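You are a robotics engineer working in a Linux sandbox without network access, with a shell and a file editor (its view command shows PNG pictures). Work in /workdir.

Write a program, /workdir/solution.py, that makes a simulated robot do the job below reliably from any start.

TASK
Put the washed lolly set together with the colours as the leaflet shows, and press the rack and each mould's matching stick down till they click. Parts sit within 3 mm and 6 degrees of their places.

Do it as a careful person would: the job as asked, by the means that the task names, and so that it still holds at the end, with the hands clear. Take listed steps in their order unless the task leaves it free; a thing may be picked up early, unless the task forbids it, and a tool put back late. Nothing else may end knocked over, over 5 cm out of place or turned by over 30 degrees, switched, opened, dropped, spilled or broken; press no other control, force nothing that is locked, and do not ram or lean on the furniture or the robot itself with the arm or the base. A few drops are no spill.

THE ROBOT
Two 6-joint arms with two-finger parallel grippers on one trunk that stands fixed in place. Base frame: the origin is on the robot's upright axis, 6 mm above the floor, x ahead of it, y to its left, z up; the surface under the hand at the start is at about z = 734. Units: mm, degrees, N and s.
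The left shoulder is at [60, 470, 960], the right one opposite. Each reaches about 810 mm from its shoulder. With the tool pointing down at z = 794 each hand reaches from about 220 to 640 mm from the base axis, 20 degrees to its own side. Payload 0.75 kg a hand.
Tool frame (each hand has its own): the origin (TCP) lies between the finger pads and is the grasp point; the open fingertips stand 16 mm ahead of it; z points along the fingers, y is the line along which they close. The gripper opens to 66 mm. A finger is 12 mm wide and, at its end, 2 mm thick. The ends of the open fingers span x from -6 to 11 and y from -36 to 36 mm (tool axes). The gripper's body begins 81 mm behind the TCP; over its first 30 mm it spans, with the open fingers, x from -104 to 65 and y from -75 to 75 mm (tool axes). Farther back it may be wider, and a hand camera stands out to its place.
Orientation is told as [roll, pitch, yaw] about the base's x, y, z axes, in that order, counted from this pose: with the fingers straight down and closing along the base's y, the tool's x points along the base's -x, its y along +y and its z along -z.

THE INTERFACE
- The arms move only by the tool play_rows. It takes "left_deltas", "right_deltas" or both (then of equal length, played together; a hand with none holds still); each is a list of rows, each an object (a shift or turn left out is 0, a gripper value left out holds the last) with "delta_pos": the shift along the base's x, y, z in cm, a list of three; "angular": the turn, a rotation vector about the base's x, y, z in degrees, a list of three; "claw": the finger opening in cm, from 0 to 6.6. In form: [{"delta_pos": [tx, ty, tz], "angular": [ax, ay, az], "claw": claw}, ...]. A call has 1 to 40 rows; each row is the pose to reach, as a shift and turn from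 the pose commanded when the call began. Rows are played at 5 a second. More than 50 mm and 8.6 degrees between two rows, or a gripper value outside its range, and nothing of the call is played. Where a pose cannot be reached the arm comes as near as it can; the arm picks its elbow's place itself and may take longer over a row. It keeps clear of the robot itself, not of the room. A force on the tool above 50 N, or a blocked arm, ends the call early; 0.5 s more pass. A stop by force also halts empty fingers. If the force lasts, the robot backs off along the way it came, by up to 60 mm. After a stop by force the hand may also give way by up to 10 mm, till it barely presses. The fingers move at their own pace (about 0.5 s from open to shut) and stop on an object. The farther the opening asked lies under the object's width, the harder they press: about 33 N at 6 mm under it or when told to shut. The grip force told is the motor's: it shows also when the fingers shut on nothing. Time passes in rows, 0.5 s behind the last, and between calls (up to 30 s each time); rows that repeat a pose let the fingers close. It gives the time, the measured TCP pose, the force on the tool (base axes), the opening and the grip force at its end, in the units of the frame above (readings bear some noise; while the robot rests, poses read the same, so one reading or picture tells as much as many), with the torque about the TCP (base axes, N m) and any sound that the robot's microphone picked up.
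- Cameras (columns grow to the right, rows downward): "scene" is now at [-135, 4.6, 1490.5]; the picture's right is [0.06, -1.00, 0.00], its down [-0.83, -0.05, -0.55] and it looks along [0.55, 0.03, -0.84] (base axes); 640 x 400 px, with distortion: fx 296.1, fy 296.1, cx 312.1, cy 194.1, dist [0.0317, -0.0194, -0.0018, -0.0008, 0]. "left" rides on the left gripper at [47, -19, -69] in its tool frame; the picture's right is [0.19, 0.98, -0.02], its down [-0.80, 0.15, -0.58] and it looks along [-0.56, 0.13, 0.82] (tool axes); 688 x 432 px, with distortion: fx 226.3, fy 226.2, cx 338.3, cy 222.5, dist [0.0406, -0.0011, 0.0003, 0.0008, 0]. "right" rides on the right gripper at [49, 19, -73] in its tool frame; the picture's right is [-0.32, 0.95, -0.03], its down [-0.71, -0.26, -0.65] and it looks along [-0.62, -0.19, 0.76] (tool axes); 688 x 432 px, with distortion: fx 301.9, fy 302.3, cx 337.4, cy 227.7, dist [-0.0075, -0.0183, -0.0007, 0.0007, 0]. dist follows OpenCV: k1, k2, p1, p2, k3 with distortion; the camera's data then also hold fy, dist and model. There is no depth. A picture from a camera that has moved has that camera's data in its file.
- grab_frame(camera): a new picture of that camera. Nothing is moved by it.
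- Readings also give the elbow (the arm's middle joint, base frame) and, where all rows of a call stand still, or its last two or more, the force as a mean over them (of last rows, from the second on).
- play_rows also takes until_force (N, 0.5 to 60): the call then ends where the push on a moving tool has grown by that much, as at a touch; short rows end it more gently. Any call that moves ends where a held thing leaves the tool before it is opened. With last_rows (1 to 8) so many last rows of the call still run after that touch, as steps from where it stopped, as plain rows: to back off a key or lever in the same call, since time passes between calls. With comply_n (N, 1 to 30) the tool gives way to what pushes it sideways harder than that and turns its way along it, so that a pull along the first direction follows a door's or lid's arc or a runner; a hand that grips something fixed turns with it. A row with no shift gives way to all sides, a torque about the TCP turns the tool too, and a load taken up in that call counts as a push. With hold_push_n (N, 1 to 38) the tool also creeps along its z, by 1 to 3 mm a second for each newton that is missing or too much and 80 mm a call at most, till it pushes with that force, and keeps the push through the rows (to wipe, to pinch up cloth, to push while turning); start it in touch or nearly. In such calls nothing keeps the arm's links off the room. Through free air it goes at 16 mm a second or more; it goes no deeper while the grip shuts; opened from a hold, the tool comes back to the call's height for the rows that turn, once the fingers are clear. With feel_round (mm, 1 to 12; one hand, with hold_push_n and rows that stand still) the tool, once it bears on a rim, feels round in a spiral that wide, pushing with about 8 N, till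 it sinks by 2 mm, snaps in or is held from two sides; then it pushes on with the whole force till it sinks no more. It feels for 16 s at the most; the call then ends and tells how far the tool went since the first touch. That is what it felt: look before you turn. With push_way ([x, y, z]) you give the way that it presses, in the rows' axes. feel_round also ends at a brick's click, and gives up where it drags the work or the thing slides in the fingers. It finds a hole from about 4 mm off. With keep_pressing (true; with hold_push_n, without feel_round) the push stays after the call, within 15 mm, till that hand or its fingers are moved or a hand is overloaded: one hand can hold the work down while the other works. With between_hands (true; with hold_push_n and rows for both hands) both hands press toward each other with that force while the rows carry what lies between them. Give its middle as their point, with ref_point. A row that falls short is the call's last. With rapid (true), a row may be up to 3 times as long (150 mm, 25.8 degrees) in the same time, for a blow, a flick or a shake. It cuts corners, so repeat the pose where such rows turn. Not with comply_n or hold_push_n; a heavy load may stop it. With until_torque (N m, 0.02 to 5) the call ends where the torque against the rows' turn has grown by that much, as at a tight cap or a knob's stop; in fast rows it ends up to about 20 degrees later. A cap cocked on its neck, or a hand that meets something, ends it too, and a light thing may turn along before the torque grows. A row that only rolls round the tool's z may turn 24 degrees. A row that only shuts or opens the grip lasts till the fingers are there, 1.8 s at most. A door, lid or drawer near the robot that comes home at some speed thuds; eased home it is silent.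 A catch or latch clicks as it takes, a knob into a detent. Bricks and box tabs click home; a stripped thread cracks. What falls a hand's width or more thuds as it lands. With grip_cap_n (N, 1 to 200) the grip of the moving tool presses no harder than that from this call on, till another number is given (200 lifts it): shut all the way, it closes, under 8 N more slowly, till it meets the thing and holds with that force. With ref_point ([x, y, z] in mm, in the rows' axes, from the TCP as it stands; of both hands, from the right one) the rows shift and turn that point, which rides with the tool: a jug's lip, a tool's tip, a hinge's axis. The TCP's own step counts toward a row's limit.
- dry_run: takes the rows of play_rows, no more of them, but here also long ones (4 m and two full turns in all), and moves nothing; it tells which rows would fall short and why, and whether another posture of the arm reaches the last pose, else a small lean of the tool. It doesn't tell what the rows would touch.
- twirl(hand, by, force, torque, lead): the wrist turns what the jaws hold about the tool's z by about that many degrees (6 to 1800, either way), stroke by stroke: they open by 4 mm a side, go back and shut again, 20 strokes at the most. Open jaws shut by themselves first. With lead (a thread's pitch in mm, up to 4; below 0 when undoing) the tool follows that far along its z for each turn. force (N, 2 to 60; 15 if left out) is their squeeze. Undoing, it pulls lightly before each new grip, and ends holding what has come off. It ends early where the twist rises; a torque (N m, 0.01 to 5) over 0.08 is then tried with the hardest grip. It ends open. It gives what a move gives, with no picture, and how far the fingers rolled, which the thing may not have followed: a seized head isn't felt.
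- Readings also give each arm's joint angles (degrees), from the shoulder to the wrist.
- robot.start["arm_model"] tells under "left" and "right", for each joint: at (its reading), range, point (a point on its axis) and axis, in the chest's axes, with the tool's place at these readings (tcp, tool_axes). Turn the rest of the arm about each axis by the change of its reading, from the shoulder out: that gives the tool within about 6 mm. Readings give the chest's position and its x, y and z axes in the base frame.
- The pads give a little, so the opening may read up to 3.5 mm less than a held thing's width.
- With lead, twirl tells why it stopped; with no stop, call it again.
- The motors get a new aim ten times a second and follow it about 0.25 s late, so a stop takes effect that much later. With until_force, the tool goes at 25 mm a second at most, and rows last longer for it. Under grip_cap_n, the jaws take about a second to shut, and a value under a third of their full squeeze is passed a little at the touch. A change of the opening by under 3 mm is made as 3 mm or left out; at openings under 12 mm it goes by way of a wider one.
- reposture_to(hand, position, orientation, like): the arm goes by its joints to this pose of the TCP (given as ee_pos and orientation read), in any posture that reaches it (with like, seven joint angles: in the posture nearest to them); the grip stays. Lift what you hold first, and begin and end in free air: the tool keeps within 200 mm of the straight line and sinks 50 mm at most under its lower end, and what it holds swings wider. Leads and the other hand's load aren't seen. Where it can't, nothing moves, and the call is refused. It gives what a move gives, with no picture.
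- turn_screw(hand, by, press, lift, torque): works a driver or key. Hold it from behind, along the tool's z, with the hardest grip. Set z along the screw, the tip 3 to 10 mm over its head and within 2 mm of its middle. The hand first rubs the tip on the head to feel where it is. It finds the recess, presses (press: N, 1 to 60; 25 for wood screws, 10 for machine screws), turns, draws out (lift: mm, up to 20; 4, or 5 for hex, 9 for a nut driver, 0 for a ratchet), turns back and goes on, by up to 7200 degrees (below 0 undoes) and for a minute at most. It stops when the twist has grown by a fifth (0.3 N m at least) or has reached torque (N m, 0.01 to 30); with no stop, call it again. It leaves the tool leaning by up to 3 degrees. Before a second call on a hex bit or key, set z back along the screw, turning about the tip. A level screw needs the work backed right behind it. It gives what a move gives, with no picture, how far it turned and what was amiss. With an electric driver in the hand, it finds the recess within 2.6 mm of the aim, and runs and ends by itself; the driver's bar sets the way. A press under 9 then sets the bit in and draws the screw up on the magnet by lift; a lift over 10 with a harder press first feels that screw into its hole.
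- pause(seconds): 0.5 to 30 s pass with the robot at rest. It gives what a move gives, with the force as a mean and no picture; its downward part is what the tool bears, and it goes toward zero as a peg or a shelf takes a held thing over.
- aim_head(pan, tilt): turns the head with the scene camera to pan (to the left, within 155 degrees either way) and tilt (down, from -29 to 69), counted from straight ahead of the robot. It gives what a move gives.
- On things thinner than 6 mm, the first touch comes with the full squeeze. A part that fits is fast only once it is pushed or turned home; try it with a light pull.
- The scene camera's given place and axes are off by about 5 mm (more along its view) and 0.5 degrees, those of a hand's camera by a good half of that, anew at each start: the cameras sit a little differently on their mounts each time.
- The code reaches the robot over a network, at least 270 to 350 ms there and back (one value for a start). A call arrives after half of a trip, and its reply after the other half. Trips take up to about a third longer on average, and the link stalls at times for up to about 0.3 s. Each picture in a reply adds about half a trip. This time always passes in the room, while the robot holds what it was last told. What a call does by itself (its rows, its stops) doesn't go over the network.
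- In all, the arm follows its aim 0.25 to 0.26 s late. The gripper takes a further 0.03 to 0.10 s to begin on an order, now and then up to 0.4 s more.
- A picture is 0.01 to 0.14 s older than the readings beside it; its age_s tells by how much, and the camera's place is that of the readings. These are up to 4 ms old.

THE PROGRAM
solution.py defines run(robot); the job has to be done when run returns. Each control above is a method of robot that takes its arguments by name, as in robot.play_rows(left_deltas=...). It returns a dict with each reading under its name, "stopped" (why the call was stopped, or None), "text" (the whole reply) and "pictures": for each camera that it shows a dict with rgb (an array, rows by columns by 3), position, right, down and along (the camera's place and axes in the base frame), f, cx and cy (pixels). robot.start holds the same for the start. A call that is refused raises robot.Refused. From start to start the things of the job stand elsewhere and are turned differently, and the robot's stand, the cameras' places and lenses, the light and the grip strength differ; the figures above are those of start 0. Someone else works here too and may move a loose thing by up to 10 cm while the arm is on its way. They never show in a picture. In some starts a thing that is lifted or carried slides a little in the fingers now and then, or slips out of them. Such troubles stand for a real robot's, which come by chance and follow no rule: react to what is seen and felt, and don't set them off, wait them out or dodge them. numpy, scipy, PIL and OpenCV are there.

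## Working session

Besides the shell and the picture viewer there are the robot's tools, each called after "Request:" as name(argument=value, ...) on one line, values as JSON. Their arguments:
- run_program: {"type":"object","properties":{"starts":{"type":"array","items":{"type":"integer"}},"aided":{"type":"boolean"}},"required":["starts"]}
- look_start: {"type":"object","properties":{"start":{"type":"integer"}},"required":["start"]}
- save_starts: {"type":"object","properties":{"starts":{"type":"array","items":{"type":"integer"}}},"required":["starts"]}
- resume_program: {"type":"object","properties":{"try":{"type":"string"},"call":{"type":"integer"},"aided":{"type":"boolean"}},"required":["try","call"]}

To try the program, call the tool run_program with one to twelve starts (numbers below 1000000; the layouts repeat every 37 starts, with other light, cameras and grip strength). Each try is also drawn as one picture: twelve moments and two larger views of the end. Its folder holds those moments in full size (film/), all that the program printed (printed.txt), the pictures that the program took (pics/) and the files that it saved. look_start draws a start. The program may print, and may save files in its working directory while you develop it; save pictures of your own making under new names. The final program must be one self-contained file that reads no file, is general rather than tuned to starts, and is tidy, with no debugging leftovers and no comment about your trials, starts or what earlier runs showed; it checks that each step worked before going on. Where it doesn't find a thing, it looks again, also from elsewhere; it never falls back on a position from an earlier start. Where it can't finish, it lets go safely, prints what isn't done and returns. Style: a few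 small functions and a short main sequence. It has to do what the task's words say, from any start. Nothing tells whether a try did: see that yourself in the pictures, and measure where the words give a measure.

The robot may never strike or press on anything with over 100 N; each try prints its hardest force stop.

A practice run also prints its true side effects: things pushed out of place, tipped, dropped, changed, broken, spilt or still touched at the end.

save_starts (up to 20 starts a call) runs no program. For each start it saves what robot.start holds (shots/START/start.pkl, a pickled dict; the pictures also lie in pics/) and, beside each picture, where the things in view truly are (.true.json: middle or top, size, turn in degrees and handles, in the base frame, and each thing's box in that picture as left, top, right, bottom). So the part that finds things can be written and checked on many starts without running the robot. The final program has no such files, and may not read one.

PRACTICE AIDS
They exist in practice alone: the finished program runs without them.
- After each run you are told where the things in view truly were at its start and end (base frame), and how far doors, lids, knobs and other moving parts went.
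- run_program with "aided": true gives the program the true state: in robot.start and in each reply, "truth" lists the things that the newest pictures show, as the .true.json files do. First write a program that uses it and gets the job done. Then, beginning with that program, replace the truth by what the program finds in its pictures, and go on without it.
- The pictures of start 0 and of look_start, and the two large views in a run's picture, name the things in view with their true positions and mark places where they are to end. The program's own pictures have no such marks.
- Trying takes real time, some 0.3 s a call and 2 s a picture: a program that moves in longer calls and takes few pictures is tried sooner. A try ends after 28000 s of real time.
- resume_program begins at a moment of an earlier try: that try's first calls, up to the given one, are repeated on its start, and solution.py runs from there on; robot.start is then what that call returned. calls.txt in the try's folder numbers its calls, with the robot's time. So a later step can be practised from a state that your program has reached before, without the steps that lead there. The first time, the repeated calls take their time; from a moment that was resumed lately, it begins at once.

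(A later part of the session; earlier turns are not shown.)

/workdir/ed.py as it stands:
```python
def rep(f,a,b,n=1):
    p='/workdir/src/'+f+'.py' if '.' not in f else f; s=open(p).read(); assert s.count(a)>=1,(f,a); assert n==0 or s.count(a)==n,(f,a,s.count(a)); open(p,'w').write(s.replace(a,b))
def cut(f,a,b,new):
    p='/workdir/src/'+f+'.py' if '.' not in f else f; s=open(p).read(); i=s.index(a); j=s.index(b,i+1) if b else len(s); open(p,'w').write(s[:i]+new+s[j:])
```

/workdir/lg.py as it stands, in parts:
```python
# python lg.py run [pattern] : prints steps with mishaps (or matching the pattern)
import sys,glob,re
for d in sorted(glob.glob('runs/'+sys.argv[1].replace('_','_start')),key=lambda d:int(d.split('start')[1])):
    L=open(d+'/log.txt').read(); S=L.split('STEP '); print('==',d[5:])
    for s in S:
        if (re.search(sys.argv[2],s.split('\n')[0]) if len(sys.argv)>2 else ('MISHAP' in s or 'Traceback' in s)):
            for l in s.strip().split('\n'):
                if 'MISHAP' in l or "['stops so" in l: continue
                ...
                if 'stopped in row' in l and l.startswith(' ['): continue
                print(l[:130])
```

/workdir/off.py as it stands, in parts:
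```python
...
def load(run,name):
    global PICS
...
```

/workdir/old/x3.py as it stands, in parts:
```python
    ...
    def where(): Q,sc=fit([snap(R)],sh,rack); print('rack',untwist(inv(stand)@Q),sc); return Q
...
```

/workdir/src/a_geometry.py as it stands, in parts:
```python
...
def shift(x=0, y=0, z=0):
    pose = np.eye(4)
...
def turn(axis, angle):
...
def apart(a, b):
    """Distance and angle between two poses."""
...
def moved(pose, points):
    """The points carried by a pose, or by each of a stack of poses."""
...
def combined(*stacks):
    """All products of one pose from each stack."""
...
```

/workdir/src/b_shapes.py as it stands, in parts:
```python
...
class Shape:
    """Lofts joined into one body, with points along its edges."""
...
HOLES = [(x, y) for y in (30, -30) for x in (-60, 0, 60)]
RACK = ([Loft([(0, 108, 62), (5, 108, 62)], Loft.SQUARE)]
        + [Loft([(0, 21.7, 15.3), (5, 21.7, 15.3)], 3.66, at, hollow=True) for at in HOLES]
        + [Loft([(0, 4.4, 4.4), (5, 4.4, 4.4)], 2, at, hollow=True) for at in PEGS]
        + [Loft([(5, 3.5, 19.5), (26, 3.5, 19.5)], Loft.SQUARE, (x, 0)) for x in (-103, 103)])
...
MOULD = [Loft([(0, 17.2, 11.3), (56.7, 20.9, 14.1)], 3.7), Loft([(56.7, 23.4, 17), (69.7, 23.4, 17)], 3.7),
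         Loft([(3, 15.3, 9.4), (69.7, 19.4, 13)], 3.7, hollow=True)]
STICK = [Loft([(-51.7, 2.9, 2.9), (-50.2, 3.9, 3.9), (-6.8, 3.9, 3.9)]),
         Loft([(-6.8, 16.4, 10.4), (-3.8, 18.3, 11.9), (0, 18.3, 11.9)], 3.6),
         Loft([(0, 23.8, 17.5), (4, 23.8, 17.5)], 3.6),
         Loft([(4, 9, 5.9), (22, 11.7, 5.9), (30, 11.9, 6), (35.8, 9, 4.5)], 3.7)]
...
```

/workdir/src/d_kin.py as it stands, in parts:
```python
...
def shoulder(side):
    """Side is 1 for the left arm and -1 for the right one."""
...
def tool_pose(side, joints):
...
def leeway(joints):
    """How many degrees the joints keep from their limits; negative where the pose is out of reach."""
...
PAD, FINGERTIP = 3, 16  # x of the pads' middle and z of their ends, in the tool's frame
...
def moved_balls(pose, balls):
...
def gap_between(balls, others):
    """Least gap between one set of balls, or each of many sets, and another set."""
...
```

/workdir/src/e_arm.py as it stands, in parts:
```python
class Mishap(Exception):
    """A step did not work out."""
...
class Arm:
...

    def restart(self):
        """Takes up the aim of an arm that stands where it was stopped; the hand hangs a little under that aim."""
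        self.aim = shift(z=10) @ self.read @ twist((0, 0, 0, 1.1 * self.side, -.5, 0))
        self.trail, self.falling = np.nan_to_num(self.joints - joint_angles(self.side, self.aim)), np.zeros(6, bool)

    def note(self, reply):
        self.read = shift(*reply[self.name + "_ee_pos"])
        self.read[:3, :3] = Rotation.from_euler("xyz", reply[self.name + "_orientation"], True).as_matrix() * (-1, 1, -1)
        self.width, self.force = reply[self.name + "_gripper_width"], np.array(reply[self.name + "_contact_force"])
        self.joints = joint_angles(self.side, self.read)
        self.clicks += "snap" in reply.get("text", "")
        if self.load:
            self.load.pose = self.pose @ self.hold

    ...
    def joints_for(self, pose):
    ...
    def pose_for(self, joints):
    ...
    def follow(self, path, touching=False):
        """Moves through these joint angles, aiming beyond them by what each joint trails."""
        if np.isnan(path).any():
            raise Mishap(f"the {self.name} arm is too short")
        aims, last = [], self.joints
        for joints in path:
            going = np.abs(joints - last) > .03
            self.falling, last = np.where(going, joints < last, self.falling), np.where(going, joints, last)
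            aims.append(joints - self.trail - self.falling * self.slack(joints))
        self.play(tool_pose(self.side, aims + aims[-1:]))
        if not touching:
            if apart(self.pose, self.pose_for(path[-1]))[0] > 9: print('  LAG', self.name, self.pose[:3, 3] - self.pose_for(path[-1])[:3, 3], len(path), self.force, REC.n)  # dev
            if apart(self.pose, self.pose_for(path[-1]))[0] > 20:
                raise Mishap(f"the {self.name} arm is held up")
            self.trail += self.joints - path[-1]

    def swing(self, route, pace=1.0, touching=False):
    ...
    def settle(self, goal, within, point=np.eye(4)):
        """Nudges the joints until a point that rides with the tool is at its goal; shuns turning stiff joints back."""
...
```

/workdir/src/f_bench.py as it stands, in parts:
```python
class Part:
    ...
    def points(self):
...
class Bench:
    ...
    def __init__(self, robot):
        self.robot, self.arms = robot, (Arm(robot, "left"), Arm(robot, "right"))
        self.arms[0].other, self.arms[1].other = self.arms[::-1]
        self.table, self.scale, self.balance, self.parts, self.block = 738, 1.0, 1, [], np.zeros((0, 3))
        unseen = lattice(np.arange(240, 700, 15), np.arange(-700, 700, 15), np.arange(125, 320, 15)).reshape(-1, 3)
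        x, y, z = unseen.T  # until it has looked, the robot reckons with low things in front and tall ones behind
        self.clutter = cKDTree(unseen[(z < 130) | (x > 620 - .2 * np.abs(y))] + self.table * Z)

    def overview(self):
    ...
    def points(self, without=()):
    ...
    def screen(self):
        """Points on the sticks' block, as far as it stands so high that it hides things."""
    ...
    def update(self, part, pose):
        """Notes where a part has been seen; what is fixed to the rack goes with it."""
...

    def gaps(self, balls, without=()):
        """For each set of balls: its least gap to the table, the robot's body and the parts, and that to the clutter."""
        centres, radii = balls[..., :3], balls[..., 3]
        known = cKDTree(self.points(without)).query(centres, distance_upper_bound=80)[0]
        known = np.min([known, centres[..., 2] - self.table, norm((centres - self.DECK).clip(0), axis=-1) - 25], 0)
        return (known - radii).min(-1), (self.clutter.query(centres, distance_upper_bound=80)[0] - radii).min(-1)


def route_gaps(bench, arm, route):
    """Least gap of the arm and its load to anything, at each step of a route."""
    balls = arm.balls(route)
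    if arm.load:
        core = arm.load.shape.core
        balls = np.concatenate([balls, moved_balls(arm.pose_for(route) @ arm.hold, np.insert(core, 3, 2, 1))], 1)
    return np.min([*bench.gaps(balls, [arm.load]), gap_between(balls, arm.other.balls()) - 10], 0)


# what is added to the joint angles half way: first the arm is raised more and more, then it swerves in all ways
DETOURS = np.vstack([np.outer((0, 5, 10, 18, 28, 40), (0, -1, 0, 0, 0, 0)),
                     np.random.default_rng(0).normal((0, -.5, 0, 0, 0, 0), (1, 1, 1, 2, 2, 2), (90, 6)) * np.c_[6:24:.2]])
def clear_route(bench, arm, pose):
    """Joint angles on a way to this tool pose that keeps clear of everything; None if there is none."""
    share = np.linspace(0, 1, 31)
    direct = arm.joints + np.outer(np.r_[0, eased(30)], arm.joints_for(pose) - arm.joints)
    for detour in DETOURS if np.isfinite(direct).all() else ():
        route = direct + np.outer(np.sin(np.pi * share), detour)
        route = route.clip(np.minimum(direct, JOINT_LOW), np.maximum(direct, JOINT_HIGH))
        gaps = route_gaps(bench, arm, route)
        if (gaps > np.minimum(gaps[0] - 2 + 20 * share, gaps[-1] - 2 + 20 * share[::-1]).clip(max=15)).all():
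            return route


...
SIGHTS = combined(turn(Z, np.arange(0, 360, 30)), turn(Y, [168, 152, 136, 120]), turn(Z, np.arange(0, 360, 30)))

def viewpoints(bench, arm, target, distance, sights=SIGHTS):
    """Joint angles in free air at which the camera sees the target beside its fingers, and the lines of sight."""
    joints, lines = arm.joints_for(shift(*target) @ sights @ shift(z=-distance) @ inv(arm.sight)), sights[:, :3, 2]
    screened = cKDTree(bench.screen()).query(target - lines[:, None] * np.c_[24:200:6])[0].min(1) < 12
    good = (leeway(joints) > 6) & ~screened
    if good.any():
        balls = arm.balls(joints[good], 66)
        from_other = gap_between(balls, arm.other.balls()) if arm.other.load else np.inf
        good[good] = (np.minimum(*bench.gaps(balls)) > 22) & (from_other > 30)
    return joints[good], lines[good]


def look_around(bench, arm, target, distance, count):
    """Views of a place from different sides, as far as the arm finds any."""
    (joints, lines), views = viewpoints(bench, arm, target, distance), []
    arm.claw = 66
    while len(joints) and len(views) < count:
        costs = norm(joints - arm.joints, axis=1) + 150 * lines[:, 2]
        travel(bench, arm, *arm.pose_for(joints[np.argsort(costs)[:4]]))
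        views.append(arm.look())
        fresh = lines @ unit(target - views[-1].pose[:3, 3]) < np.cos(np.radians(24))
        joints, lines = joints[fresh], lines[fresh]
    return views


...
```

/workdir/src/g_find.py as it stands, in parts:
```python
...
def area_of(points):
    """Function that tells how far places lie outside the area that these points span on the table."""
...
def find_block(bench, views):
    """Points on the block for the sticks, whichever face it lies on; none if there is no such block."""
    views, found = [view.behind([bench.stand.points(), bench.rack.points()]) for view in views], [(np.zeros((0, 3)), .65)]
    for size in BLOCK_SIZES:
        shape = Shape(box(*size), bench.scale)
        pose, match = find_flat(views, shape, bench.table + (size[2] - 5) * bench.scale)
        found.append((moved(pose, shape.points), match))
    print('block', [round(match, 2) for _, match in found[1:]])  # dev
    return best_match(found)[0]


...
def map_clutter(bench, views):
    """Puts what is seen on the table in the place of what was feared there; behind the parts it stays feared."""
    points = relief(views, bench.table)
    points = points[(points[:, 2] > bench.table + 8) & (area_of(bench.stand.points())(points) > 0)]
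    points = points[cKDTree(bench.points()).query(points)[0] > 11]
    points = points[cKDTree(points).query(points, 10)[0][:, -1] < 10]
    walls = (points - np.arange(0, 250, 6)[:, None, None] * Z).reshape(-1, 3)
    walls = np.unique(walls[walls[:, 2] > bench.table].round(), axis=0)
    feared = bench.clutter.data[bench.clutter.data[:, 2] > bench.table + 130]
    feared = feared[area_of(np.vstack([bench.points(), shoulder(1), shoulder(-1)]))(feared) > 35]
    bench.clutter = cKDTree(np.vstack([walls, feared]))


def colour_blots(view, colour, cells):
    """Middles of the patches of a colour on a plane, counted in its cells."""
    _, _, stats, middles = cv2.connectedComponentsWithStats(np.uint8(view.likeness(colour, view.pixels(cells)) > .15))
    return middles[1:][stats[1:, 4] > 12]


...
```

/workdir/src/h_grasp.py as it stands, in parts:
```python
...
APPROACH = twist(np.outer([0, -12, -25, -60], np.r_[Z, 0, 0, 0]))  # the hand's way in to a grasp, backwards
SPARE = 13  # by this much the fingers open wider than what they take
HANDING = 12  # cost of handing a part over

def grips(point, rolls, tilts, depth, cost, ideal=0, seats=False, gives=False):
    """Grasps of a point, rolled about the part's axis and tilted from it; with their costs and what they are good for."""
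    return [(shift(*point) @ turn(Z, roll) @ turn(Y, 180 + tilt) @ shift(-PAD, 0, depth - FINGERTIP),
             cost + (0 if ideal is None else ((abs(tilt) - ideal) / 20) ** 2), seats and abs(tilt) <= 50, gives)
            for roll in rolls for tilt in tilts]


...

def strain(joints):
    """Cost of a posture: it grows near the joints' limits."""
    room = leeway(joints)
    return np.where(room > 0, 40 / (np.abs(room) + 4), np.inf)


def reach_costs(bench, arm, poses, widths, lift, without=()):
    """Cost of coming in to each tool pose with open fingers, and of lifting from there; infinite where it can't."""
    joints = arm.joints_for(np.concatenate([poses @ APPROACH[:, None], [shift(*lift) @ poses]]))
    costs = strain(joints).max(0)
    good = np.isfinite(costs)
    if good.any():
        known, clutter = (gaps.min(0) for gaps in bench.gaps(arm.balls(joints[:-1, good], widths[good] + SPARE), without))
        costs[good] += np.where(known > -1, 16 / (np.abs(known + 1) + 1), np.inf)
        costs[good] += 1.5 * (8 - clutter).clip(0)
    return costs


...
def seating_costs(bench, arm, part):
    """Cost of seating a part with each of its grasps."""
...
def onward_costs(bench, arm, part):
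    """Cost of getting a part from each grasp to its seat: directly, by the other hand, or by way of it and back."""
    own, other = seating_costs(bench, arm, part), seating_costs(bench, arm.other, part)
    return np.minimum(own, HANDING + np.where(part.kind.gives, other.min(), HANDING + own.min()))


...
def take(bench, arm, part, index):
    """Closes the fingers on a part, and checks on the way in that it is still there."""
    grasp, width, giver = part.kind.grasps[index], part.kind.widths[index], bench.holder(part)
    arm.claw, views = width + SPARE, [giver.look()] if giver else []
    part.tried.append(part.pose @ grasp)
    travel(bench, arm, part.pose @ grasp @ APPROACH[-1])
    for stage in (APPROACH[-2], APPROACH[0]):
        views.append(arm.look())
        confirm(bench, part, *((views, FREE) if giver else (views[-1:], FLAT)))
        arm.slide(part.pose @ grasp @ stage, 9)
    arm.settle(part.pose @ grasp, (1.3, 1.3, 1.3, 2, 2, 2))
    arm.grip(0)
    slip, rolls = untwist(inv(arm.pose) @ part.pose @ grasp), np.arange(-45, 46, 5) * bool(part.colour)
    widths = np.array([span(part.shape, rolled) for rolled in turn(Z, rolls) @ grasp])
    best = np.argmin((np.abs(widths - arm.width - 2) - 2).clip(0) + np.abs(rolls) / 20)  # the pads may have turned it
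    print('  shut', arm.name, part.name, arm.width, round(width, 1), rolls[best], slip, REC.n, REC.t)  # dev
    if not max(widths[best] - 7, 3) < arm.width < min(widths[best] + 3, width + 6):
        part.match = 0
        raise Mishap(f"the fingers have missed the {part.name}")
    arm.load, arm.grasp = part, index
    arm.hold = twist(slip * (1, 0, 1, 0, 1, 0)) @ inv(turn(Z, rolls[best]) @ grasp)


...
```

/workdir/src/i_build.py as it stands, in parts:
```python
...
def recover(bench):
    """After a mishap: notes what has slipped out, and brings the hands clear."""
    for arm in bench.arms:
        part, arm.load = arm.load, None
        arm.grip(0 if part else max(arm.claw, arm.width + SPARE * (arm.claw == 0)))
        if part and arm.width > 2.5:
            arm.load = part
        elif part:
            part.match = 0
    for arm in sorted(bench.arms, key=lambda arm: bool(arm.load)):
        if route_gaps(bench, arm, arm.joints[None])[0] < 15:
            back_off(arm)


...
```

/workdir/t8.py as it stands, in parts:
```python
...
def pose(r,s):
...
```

View /workdir/v/a.png

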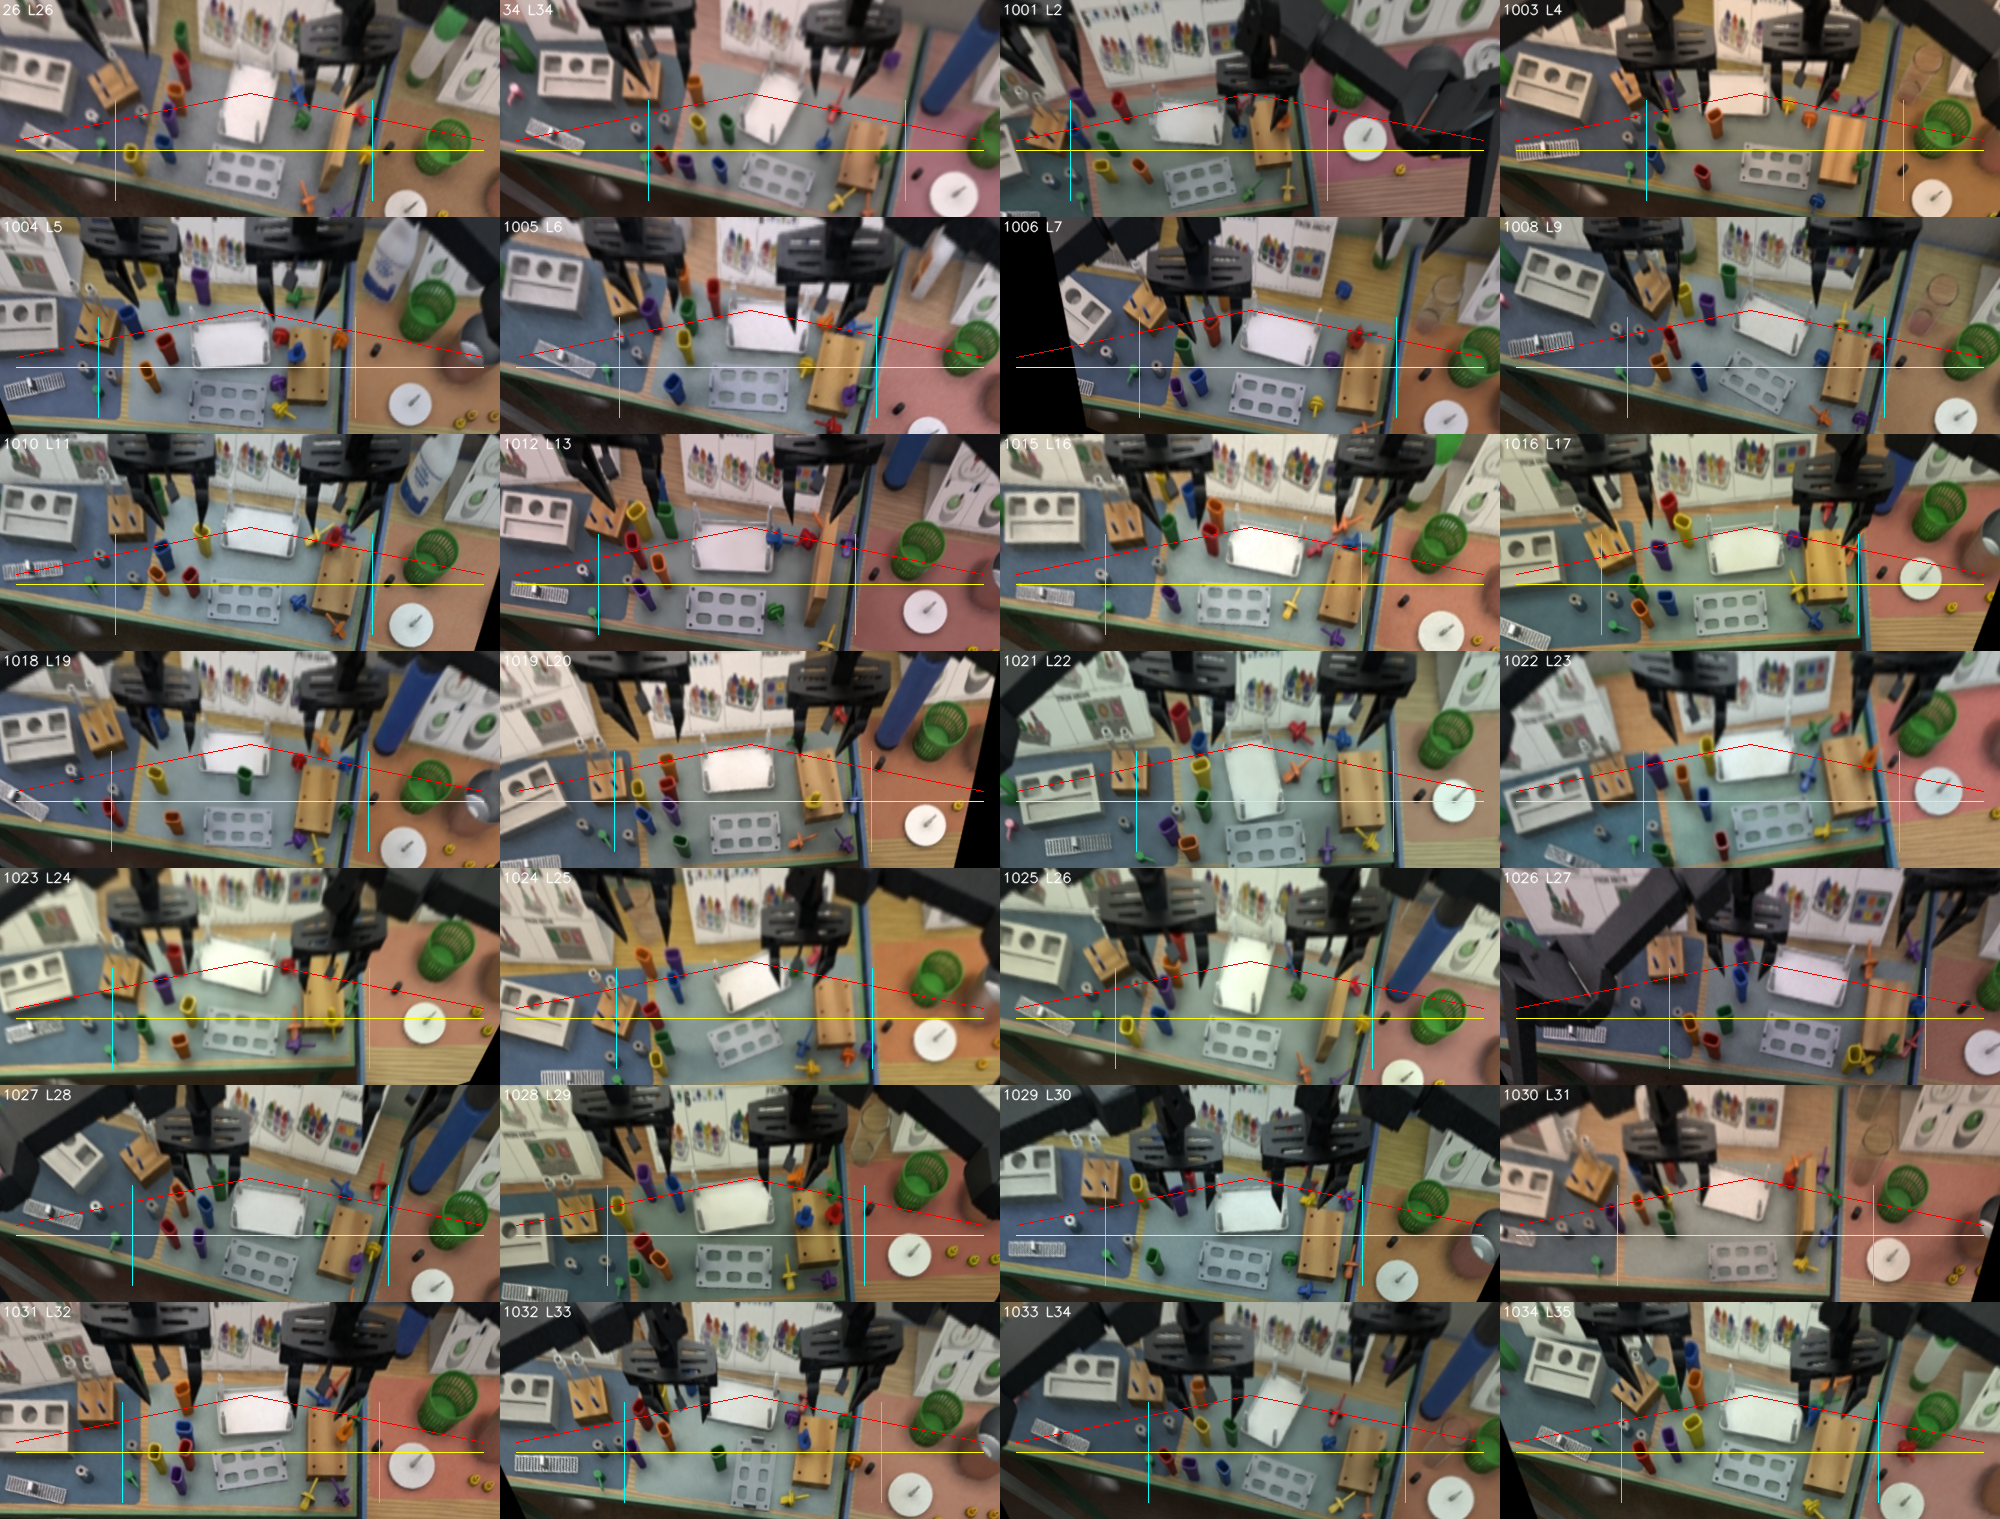

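```bash
cd /workdir && rm -rf old/src_v3 && cp -r src old/src_v3 && cat > e1.py <<'E'
from ed import *
cut('e_arm','    def restart(self):','    def note(','''    def restart(self):
        """Takes up the aim of an arm that stands where it was stopped; its joints sag a little from that aim."""
        self.trail, self.falling = np.array([0, 1.05, .3, 0, 0, 0]), np.zeros(6, bool)
        self.aim = tool_pose(self.side, self.joints - self.trail)

''')
rep('e_arm','''            if apart(self.pose, self.pose_for(path[-1]))[0] > 20:
                raise Mishap(f"the {self.name} arm is held up")
            self.trail += self.joints - path[-1]
''','''            held_up = apart(self.pose, self.pose_for(path[-1]))[0] > 20 or self.force[2] > 13
            self.trail += (self.joints - path[-1]) / (2 if held_up else 1)
            if held_up:
                raise Mishap(f"the {self.name} arm is held up")
''')
# obstacles by kind
rep('f_bench','''        self.clutter = cKDTree(unseen[(z < 130) | (x > 620 - .2 * np.abs(y))] + self.table * Z)
''','''        self.feared = cKDTree(unseen[(z < 130) | (x > 630 - y ** 2 / 1500)] + self.table * Z)
        self.clutter = cKDTree(self.block)
''')
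cut('f_bench','    def gaps(self','# what is added','''    def gaps(self, balls, without=()):
        """Least gaps of each set of balls: to the parts, table and robot's body; to the clutter; to what is feared."""
        centres, radii = balls[..., :3], balls[..., 3]
        known, clutter, feared = (tree.query(centres, distance_upper_bound=80)[0]
                                  for tree in (cKDTree(self.points(without)), self.clutter, self.feared))
        known = np.min([known, centres[..., 2] - self.table, norm((centres - self.DECK).clip(0), axis=-1) - 25], 0)
        return (np.array([known, clutter, feared]) - radii).min(-1)


def route_gaps(bench, arm, route):
    """Least gaps of the arm and its load, by kind of obstacle and by step of a route."""
    balls = arm.balls(route)
    if arm.load:
        core = arm.load.shape.core
        balls = np.concatenate([balls, moved_balls(arm.pose_for(route) @ arm.hold, np.insert(core, 3, 2, 1))], 1)
    return np.vstack([bench.gaps(balls, [arm.load]), gap_between(balls, arm.other.balls()) - 10])


''')
rep('f_bench','''        if (gaps > np.minimum(gaps[0] - 2 + 20 * share, gaps[-1] - 2 + 20 * share[::-1]).clip(max=15)).all():''',
'''        if (gaps + 2 > np.minimum(gaps[:, :1] + 20 * share, gaps[:, -1:] + 20 * share[::-1]).clip(max=17)).all():''')
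cut('f_bench','def viewpoints(','def look_around','''def viewpoints(bench, arm, target, distance, sights=SIGHTS):
    """Joint angles in free air at which the camera sees the target beside its fingers, and the lines of sight."""
    lines = sights[:, :3, 2]
    screened = cKDTree(bench.screen()).query(target - lines[:, None] * np.c_[24:200:6])[0].min(1) < 12
    for farther in range(0, 121, 40):
        joints = arm.joints_for(shift(*target) @ sights @ shift(z=-distance - farther) @ inv(arm.sight))
        good = (leeway(joints) > 6) & ~screened
        if good.any():
            balls = arm.balls(joints[good], 66)
            from_other = gap_between(balls, arm.other.balls()) if arm.other.load else np.inf
            good[good] = (bench.gaps(balls).min(0) > 22) & (from_other > 30)
        if good.any():
            break
    return joints[good], lines[good]


''')
cut('g_find','    walls = np.unique(','def colour_blots','''    bench.clutter = cKDTree(np.unique(walls[walls[:, 2] > bench.table].round(), axis=0))
    tall = bench.feared.data[bench.feared.data[:, 2] > bench.feared.mins[2]]
    bench.feared = cKDTree(tall[area_of(np.vstack([bench.points(), shoulder(1), shoulder(-1)]))(tall) > 35])


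''')
rep('g_find','found.append((moved(pose, shape.points), match))','found.append((moved(pose, shape.points + np.sign(shape.points) * (2, 2, 0)), match))')
rep('h_grasp','''        known, clutter = (gaps.min(0) for gaps in bench.gaps(arm.balls(joints[:-1, good], widths[good] + SPARE), without))
        costs[good] += np.where(known > -1, 16 / (np.abs(known + 1) + 1), np.inf)
        costs[good] += 1.5 * (8 - clutter).clip(0)
''','''        known, *others = bench.gaps(arm.balls(joints[:-1, good], widths[good] + SPARE), without).min(1)
        costs[good] += np.where(known > -1, 40 / (np.abs(known + 1) + 1), np.inf)
        costs[good] += 1.5 * (8 - np.minimum(*others)).clip(0)
''')
rep('h_grasp','''    return np.minimum(own, HANDING + np.where(part.kind.gives, other.min(), HANDING + own.min()))''',
'''    there, and_back = HANDING * np.where(part.kind.gives, [[1], [2.5]], [[3], [2]])
    return np.min([own, there + other.min(), and_back + own.min()], 0)''')
rep('i_build','route_gaps(bench, arm, arm.joints[None])[0] < 15','route_gaps(bench, arm, arm.joints[None]).min() < 15')
cut('h_grasp','def grips(','def strain(','''def grips(point, rolls, tilts, depth, cost, widest, ideal=0, seats=False, gives=False):
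    """Grasps of a point, rolled about the part's axis and tilted from it; with their costs and what they are good for."""
    return [(shift(*point) @ turn(Z, roll) @ turn(Y, 180 + tilt) @ shift(-PAD, 0, depth - FINGERTIP),
             cost + (0 if ideal is None else ((abs(tilt) - ideal) / 20) ** 2), seats and abs(tilt) <= 50, gives, widest)
            for roll in rolls for tilt in tilts]


def span(shape, grasp):
    """Width of what a grasp has between the fingers."""
    x, y, z = moved(inv(grasp), shape.points).T
    return 2 * np.abs(y[(np.abs(x - PAD) < 8 - z / 5) & (np.abs(y) < 33) & (np.abs(z) < FINGERTIP)]).max(initial=0)


class Kind:
    """A kind of part: its shape, its grasps, and the attitudes in which it can be put down."""

    def __init__(self, name, shape, grasps=(), top=None, rise=0, crown=0, rests=np.eye(4)):
        self.name, self.shape, self.rests = name, shape, combined(turn(Z, np.arange(0, 360, 45)), rests)
        self.top = top or shape  # what shows of it when it is seated
        self.rise, self.crown = rise, crown  # how far over its seat it is free; at which height it is pressed home
        table = [(*row, width) for *row, widest in grasps if (width := span(shape, row[0])) < widest]
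        self.grasps, self.costs, self.seats, self.gives, self.widths = map(np.array, zip(*table)) if table else [None] * 5


def rack_kind(s):
    tabs = [grips((x * s, 0, 16), (90, 270), range(-50, 51, 5), 7, 0, 53, seats=True, gives=True) for x in (-103, 103)]
    return Kind("rack", Shape(RACK, s, 4), sum(tabs, []), rise=30, crown=5 * s)


def mould_kind(s):
    grasps = []
    for roll in range(0, 360, 15):
        skew = 3 * np.sin(np.radians(roll)) ** 2 + 10 * abs(np.sin(np.radians(2 * roll)))
        grasps += grips((0, 0, 64.5 * s), [roll], range(-80, 81, 10), 5.5, skew, 58, seats=True)
        if roll % 90 == 0:
            grasps += grips((0, 0, 33 * s), [roll], range(60, 301, 15), 8, skew + 3, 58, None, gives=True)
    return Kind("mould", Shape(MOULD, s), grasps, Shape(MOULD, s, 58), 84 * s, rests=turn(X, [0, 85, -85]))


def stick_kind(s):
    grasps = []
    for roll in range(0, 360, 20):
        skew = 8 * abs(np.sin(np.radians(roll)))
        grasps += grips((0, 0, 19 * s), [roll], range(-100, 101, 10), 9, skew, 26 * s, seats=roll % 180 == 0)
        grasps += grips((0, 0, 14 * s), [roll], range(-90, 91, 10), 3.5, skew + 4, 26 * s)
        for z, depth, cost in ((-18, 7, .5), (-28, 7, 0), (-40, 7, 2), (-23, 4, 5), (-45, 4, 7)):
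            grasps += grips((0, 0, z * s), [roll], range(-165, 166, 15), depth, cost, 10, 100, gives=True)
    rests = [*turn(X, [112, -112]), *turn(Y, [120, -120, 65, -65, 30, -30])]
    return Kind("stick", Shape(STICK, s), grasps, Shape(STICK, s, 2), 68 * s, 35.8 * s, rests)


''')
rep('h_grasp','''    for stage in (APPROACH[-2], APPROACH[0]):
''','''    for stage, within in ((APPROACH[-2], 3), (APPROACH[0], 1.3)):
''')
rep('h_grasp','''    arm.settle(part.pose @ grasp, (1.3, 1.3, 1.3, 2, 2, 2))
''','''        arm.settle(part.pose @ grasp @ stage, within * np.repeat((1, 1.5), 3))
''')
E
python e1.py; python --version; cat t19.py; cat t17.py; grep -h CAL runs/02[35]*/log.txt; python lg.py 025_22 | cut -c1-110 | head -70
```

```text
Python 3.13.15
from off import *
d=load('025_35',sorted(os.path.basename(f)[:-4] for f in glob.glob(rundir('025_35')+'/mis*'))[-1]); b=d['bench']
import off
rack=shift(398,1,738)@turn(Z,-105); ims=[]; k=0; shape = Shape(RACK, seen_above=4)
for name,kw,r,n in recs('025_35'):
    if name=='grab_frame':
        k+=1; c=kw['camera']
        if n>86 or c=='scene': continue
        arm=b.arms[c=='right']; v=View({**r['pictures'][c],'rgb':cv2.imread(off.PICS[k-1])[...,::-1].copy()}); v.joints,v.width=joint_angles(arm.side,v.pose@inv(arm.mount)),66
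        v=arm.aligned(v)
        if v.shows(moved(rack, shape.core)).mean() > .7:
            guess, = flat_guesses([v], shape, b.table, 1)
            pose, match = fit([v], shape, nearest_turn(guess, rack), None, (8, 5, 3, 2, 1.4, 1, 1), 3 * FREE)
            print(n,c,round(match,2),untwist(inv(rack)@pose).round(1),v.joints.round())
from off import *
b=load(sys.argv[1],sys.argv[2])['bench']; p=[p for p in b.parts if p.name==sys.argv[3]][0]
print(p.pose,b.table)
for arm in b.arms:
    poses=p.pose@p.kind.grasps
    J=arm.joints_for(np.concatenate([poses @ APPROACH[:, None], [shift(*lift_of(p)) @ poses]]))
    L=leeway(J); print(arm.name,(L>0).sum(1),(L>0).all(0).sum(),arm.errors[0])
    for i in np.argsort(-L.min(0))[:6]:
        B=arm.balls(J[0,i],p.kind.widths[i]+SPARE)
        if np.isfinite(B).all(): print(i,L[:,i],J[0,i],poses[i][:3,2],b.gaps(B))
    print('own');
    ok=np.flatnonzero(b.gaps(moved_balls(poses,hand_balls(p.kind.widths+SPARE)))[0]>-1)
    for i in ok[np.argsort(-L[0,ok])[:6]]: print(i,L[:,i],J[0,i],poses[i][:3,2])
CAL [14, 10] [0.7 0.6 1.  1.3 1.5 0.5] [ 4.2 11.6 -5.   0.2 -2.9]
CAL [12, 11] [0.9 1.1 0.9 1.5 1.  0.7] [ 9.3  4.9  9.1  0.8 -7.4]
CAL [14, 13] [1.  0.8 1.1 3.1 4.9 2.4] [-8.5 10.   2.5 -0.5  1. ]
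CAL [11, 11] [0.6 0.5 0.8 1.1 0.9 0.4] [1.2 7.5 2.9 0.4 6.8]
CAL [11, 13] [0.8 0.5 1.  1.1 0.9 0.4] [-3.3  5.3  0.1  0.1  6. ]
CAL [15, 9] [0.8 0.5 1.  2.1 0.7 0.4] [-5.1 -8.7 -4.9 -0.5 -7. ]
CAL [9, 12] [1.2 1.2 1.5 2.4 7.3 1.4] [ 6.6  4.9 -0.5  1.1  6.9]
CAL [10, 12] [1.2 0.8 1.  1.7 1.1 0.5] [ 0.1 18.8  6.4  0.8 -0.4]
CAL [13, 12] [0.8 0.5 1.  1.8 1.  0.6] [  2.8 -15.9  -5.3   0.5  -4.7]
CAL [6, 6] [0.4 0.3 0.7 0.9 1.1 0.4] [-10.9  -3.2  -7.5  -0.1  -5.6]
CAL [13, 12] [0.6 0.6 0.8 1.3 1.3 0.7] [ 1.8 -9.9 -7.7 -0.4 -6.8]
CAL [13, 10] [ 0.9  2.2  6.4 10.3 18.8  2.2] [-4.9 -2.1  5.5  0.1  7.2]
CAL [13, 10] [ 0.9  2.1  7.3  6.8 22.7  2.3] [-4.9 -1.8  5.8  0.2  7.3]
CAL [13, 10] [ 1.1  2.4  6.2 10.  16.   2.5] [-4.7 -1.7  5.8  0.2  7.2]
CAL [14, 11] [0.6 0.7 0.6 1.9 0.9 0.5] [-0.7 -0.2  2.5 -0.7 -5.3]
== 025_start22
draw_near rack 116 250.5
 drag [514.7 -1.6] [350 -20] []
the rack's tabs are out of reach
 drag [514.7 -1.6] [350 -20] []
the rack's tabs are out of reach
 drag [514.7 -1.6] [350 -20] []
the rack's tabs are out of reach
 drag [514.7 -1.6] [350 -20] []
the rack's tabs are out of reach
draw_near rack 133 288.3
 search rack 3 0.96 [514.3 -2.2 801.4] [0 0 1] 140
 drag [514.3 -2.1] [350 -20] []
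the rack's tabs are out of reach
 drag [514.3 -2.1] [350 -20] []
the rack's tabs are out of reach
put_in green mould 144 312.4
 pick green mould left 33.4 165 [-0.1 -0.6 -0.8 404.8 146.8 813.2]
 see green mould 1 0.84 [0 0 0 0 0 0.5] 146
 see green mould 1 0.87 [-0.2 0 0 0 0 0.3] 148
 shut left green mould 48.0 51.7 0 [0.5 0.3 0.3 0 -0.8 1] 154 330.2
 see rack 2 0.98 [0.5 -0.1 0 0 0 -0.1] 161
 see green mould 2 0.7 [-0.5 -3.4 0.7 0.5 1.3 12] 161
 LAG left [9.4 -2.5 42.2] 7 [5 -0.8 19.3] 163
the left arm is held up
the green mould can't be put down as it is held
 meet 37.3 22 [-0.5 0.8 0.4]
 see green mould 2 0.63 [-1.6 4.5 -0.2 3.6 1 -0.2] 172
 see green mould 3 0.61 [-1.5 -0.2 0.7 -0.3 1.7 -0.8] 174
 shut right green mould 27.5 28.1 0 [0.4 0 -1 0 0.1 0.2] 176 384.0
 meet 27.5 165 [-0.5 0.8 0.4]
 see green mould 2 0.73 [2.3 0.3 -0.4 0.2 -2.2 1.5] 182
 see green mould 3 0.76 [0.3 -2.3 0.1 -1.8 -0.3 0.2] 184
 shut left green mould 53.1 51.7 10 [-0.2 -0.2 -0.9 0 -0.5 -0.7] 186 398.4
 see rack 2 0.97 [-3 5.4 0 0 0 -0.2] 192
 see green mould 2 0.44 [-1.4 -2.1 0.6 0.8 2.1 7.9] 192
the green mould is not where it was
 search green mould 3 0.72 [581 -18.6 832.4] [0 0 1] 200
 meet 39.0 266 [-0.8 0.5 -0.4]
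 see green mould 2 0.62 [1.1 -0.1 0.6 0.6 -1.5 0.6] 204
 see green mould 3 0.66 [-0.1 0 0 0 0 -0.1] 206
 shut right green mould 27.5 28.1 0 [0 -0.5 -0.7 0 0.1 0] 208 446.5
 meet 29.2 136 [-0.6 0.2 -0.7]
 see green mould 2 0.61 [-0.3 -0.2 -1.1 0.1 0.6 1.8] 214
 see green mould 3 0.52 [-1.1 0.9 1.5 -0.5 1.1 -2.2] 216
 shut left green mould 41.0 42.4 0 [-0.5 0.2 -0.8 0.1 -0.1 -0.8] 219 463.1
 meet 37.6 263 [-0.1 0.8 -0.6]
 see green mould 2 0.7 [-0.3 0.8 -1 1.2 0.7 0.5] 225
 see green mould 3 0.71 [0.1 0.2 0 0.2 0 -0.5] 227
 shut right green mould 27.5 28.4 0 [-1.5 -0.7 -0.6 0 0 -0.2] 229 480.3
 meet 27.7 136 [-0.1 0.8 -0.6]
 see green mould 2 0.72 [-1.8 -0.4 0.1 -0.4 1 -2.2] 235
 see green mould 3 0.65 [0.2 -0.2 0.1 -0.2 -0.1 1] 237
 shut left green mould 40.6 42.4 0 [-0.3 0.4 0.2 0.2 0.1 -0.4] 239 493.6
neither hand can seat the green mould
 LAG left [-0.5 2.6 -17.3] 6 [-0.5 2.4 -12.2] 244
 LAG left [6.5 -5.6 14.7] 28 [-9.3 7.6 0.8] 245
put_in red stick 547 1108.3
 pick red stick left inf 0 [-0.6 0.8 0 661.8 -125.7 754]
the red stick is out of the hands' reach
 search red stick 3 0.93 [640.2 -136.1 756.8] [0.7 0.7 -0.1] 555
 pick red stick left inf 0 [-0.6 0.8 0 661.1 -125.9 754.9]
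the red stick is out of the hands' reach
 search red stick 3 0.91 [640.2 -135.8 756.3] [0.7 0.7 -0.1] 563
 pick red stick left inf 0 [-0.6 0.8 0 661 -125.6 754.7]
the red stick is out of the hands' reach
 search red stick 3 0.93 [640.1 -136 756.5] [0.7 0.7 -0.1] 572
 pick red stick left inf 0 [-0.6 0.8 0 660.9 -125.8 754.5]
the red stick is out of the hands' reach
put_in red stick 700 1420.1
```

```bash
cd /workdir && cat >> off.py <<'E'
_load=load
def load(run,name):
    d=_load(run,name); b=d.get('bench')
    if b and not hasattr(b,'feared'):
        P=b.clutter.data; f=((P[:,0]-240)%15==0)&((P[:,1]+700)%15==0)&((P[:,2]-863)%15==0)&(P[:,2]>860); b.feared,b.clutter=cKDTree(P[f]),cKDTree(P[~f])
        if hasattr(b,'stick'): b.stick.__dict__.update(stick_kind(b.scale).__dict__)
    return d
E
cat > t24.py <<'E'
from off import *
b=load('025_22','at116')['bench']
b.parts=[b.stand,b.rack]; b.block=b.block[:0]
for yaw in (-90,-45,0):
  for x,y in ((350,0),(390,0),(430,0),(470,0),(390,-60),(390,60)):
    b.update(b.rack,shift(x,y,b.rack.pose[2,3])@turn(Z,yaw))
    holes=moved(b.stand.pose, np.insert(HOLES, 2, 0, 1) * b.scale)
    st=np.mean([(norm((holes - shoulder(side))[:, :2], axis=1).max() - 590).clip(0) ** 2 / 900 for side in (1, -1)])
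    print(yaw,x,y,round(st,1),*[np.round([seating_costs(b,arm,p).min() for p in P]) for P in (b.moulds,b.sticks) for arm in b.arms])
E
OMP_NUM_THREADS=1 python t24.py | sed 's/\. / /g; s/ \+/ /g'
```

```text
-90 350 0 1.3 [6 7 8 6 6 7.] [8 7 6 7 6 6.] [3 3 4 2 3 3.] [4 3 3 3 3 2.]
-90 390 0 3.4 [6 7 9 6 6 8.] [9 7 6 8 6 6.] [3 3 6 3 3 4.] [6 3 3 4 3 3.]
-90 430 0 6.9 [ 7 8 11 6 7 8.] [11 8 7 8 7 6.] [3 4 8 3 3 5.] [8 4 3 5 3 3.]
-90 470 0 11.9 [ 8 10 15 6 7 10.] [15 10 7 10 7 6.] [ 4 6 11 3 4 6.] [11 6 4 6 4 3.]
-90 390 -60 6.2 [ 7 9 13 6 7 10.] [7 6 6 6 6 6.] [3 6 9 3 4 6.] [4 3 3 3 3 2.]
-90 390 60 6.2 [6 6 7 6 6 6.] [13 9 7 10 7 6.] [3 3 4 2 3 3.] [9 6 3 6 4 3.]
-45 350 0 0.6 [6 6 8 6 7 8.] [9 8 7 6 6 6.] [2 3 4 3 3 4.] [6 4 4 3 3 3.]
-45 390 0 2.1 [6 7 8 6 7 8.] [13 10 11 6 6 6.] [3 3 4 3 3 5.] [16 inf inf 3 3 3.]
-45 430 0 4.6 [6 7 9 6 7 9.] [15 11 14 7 7 7.] [3 3 6 3 4 6.] [inf inf inf 4 3 3.]
-45 470 0 8.6 [ 6 8 11 7 8 11.] [17 12 17 10 10 10.] [3 4 7 3 4 7.] [inf inf inf 10 inf inf]
-45 390 -60 6.0 [ 6 8 10 7 8 12.] [7 6 6 6 6 6.] [3 4 7 3 4 8.] [3 3 3 3 2 2.]
-45 390 60 3.8 [6 6 7 6 6 7.] [18 12 15 10 9 8.] [2 3 3 2 3 3.] [inf inf inf 7 6 5.]
0 350 0 0.7 [6 6 7 6 7 8.] [6 7 8 6 6 7.] [2 3 3 3 3 5.] [3 3 5 2 3 3.]
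0 390 0 2.6 [ 6 6 7 7 8 10.] [ 7 8 10 6 6 7.] [3 3 3 3 4 6.] [3 4 6 3 3 4.]
0 430 0 6.0 [ 6 7 8 7 10 13.] [ 7 9 13 6 7 8.] [3 3 4 4 6 9.] [4 6 9 3 3 4.]
0 470 0 11.2 [ 6 7 10 8 11 17.] [ 8 11 17 6 7 10.] [ 3 4 6 4 8 13.] [ 5 8 13 3 4 6.]
0 390 -60 5.2 [ 7 8 10 11 12 18.] [6 6 7 6 6 6.] [ 3 4 6 8 13 inf] [3 3 4 2 3 3.]
0 390 60 5.2 [6 6 6 6 6 7.] [11 12 18 7 8 10.] [2 3 3 3 3 4.] [ 8 13 inf 3 4 6.]
```

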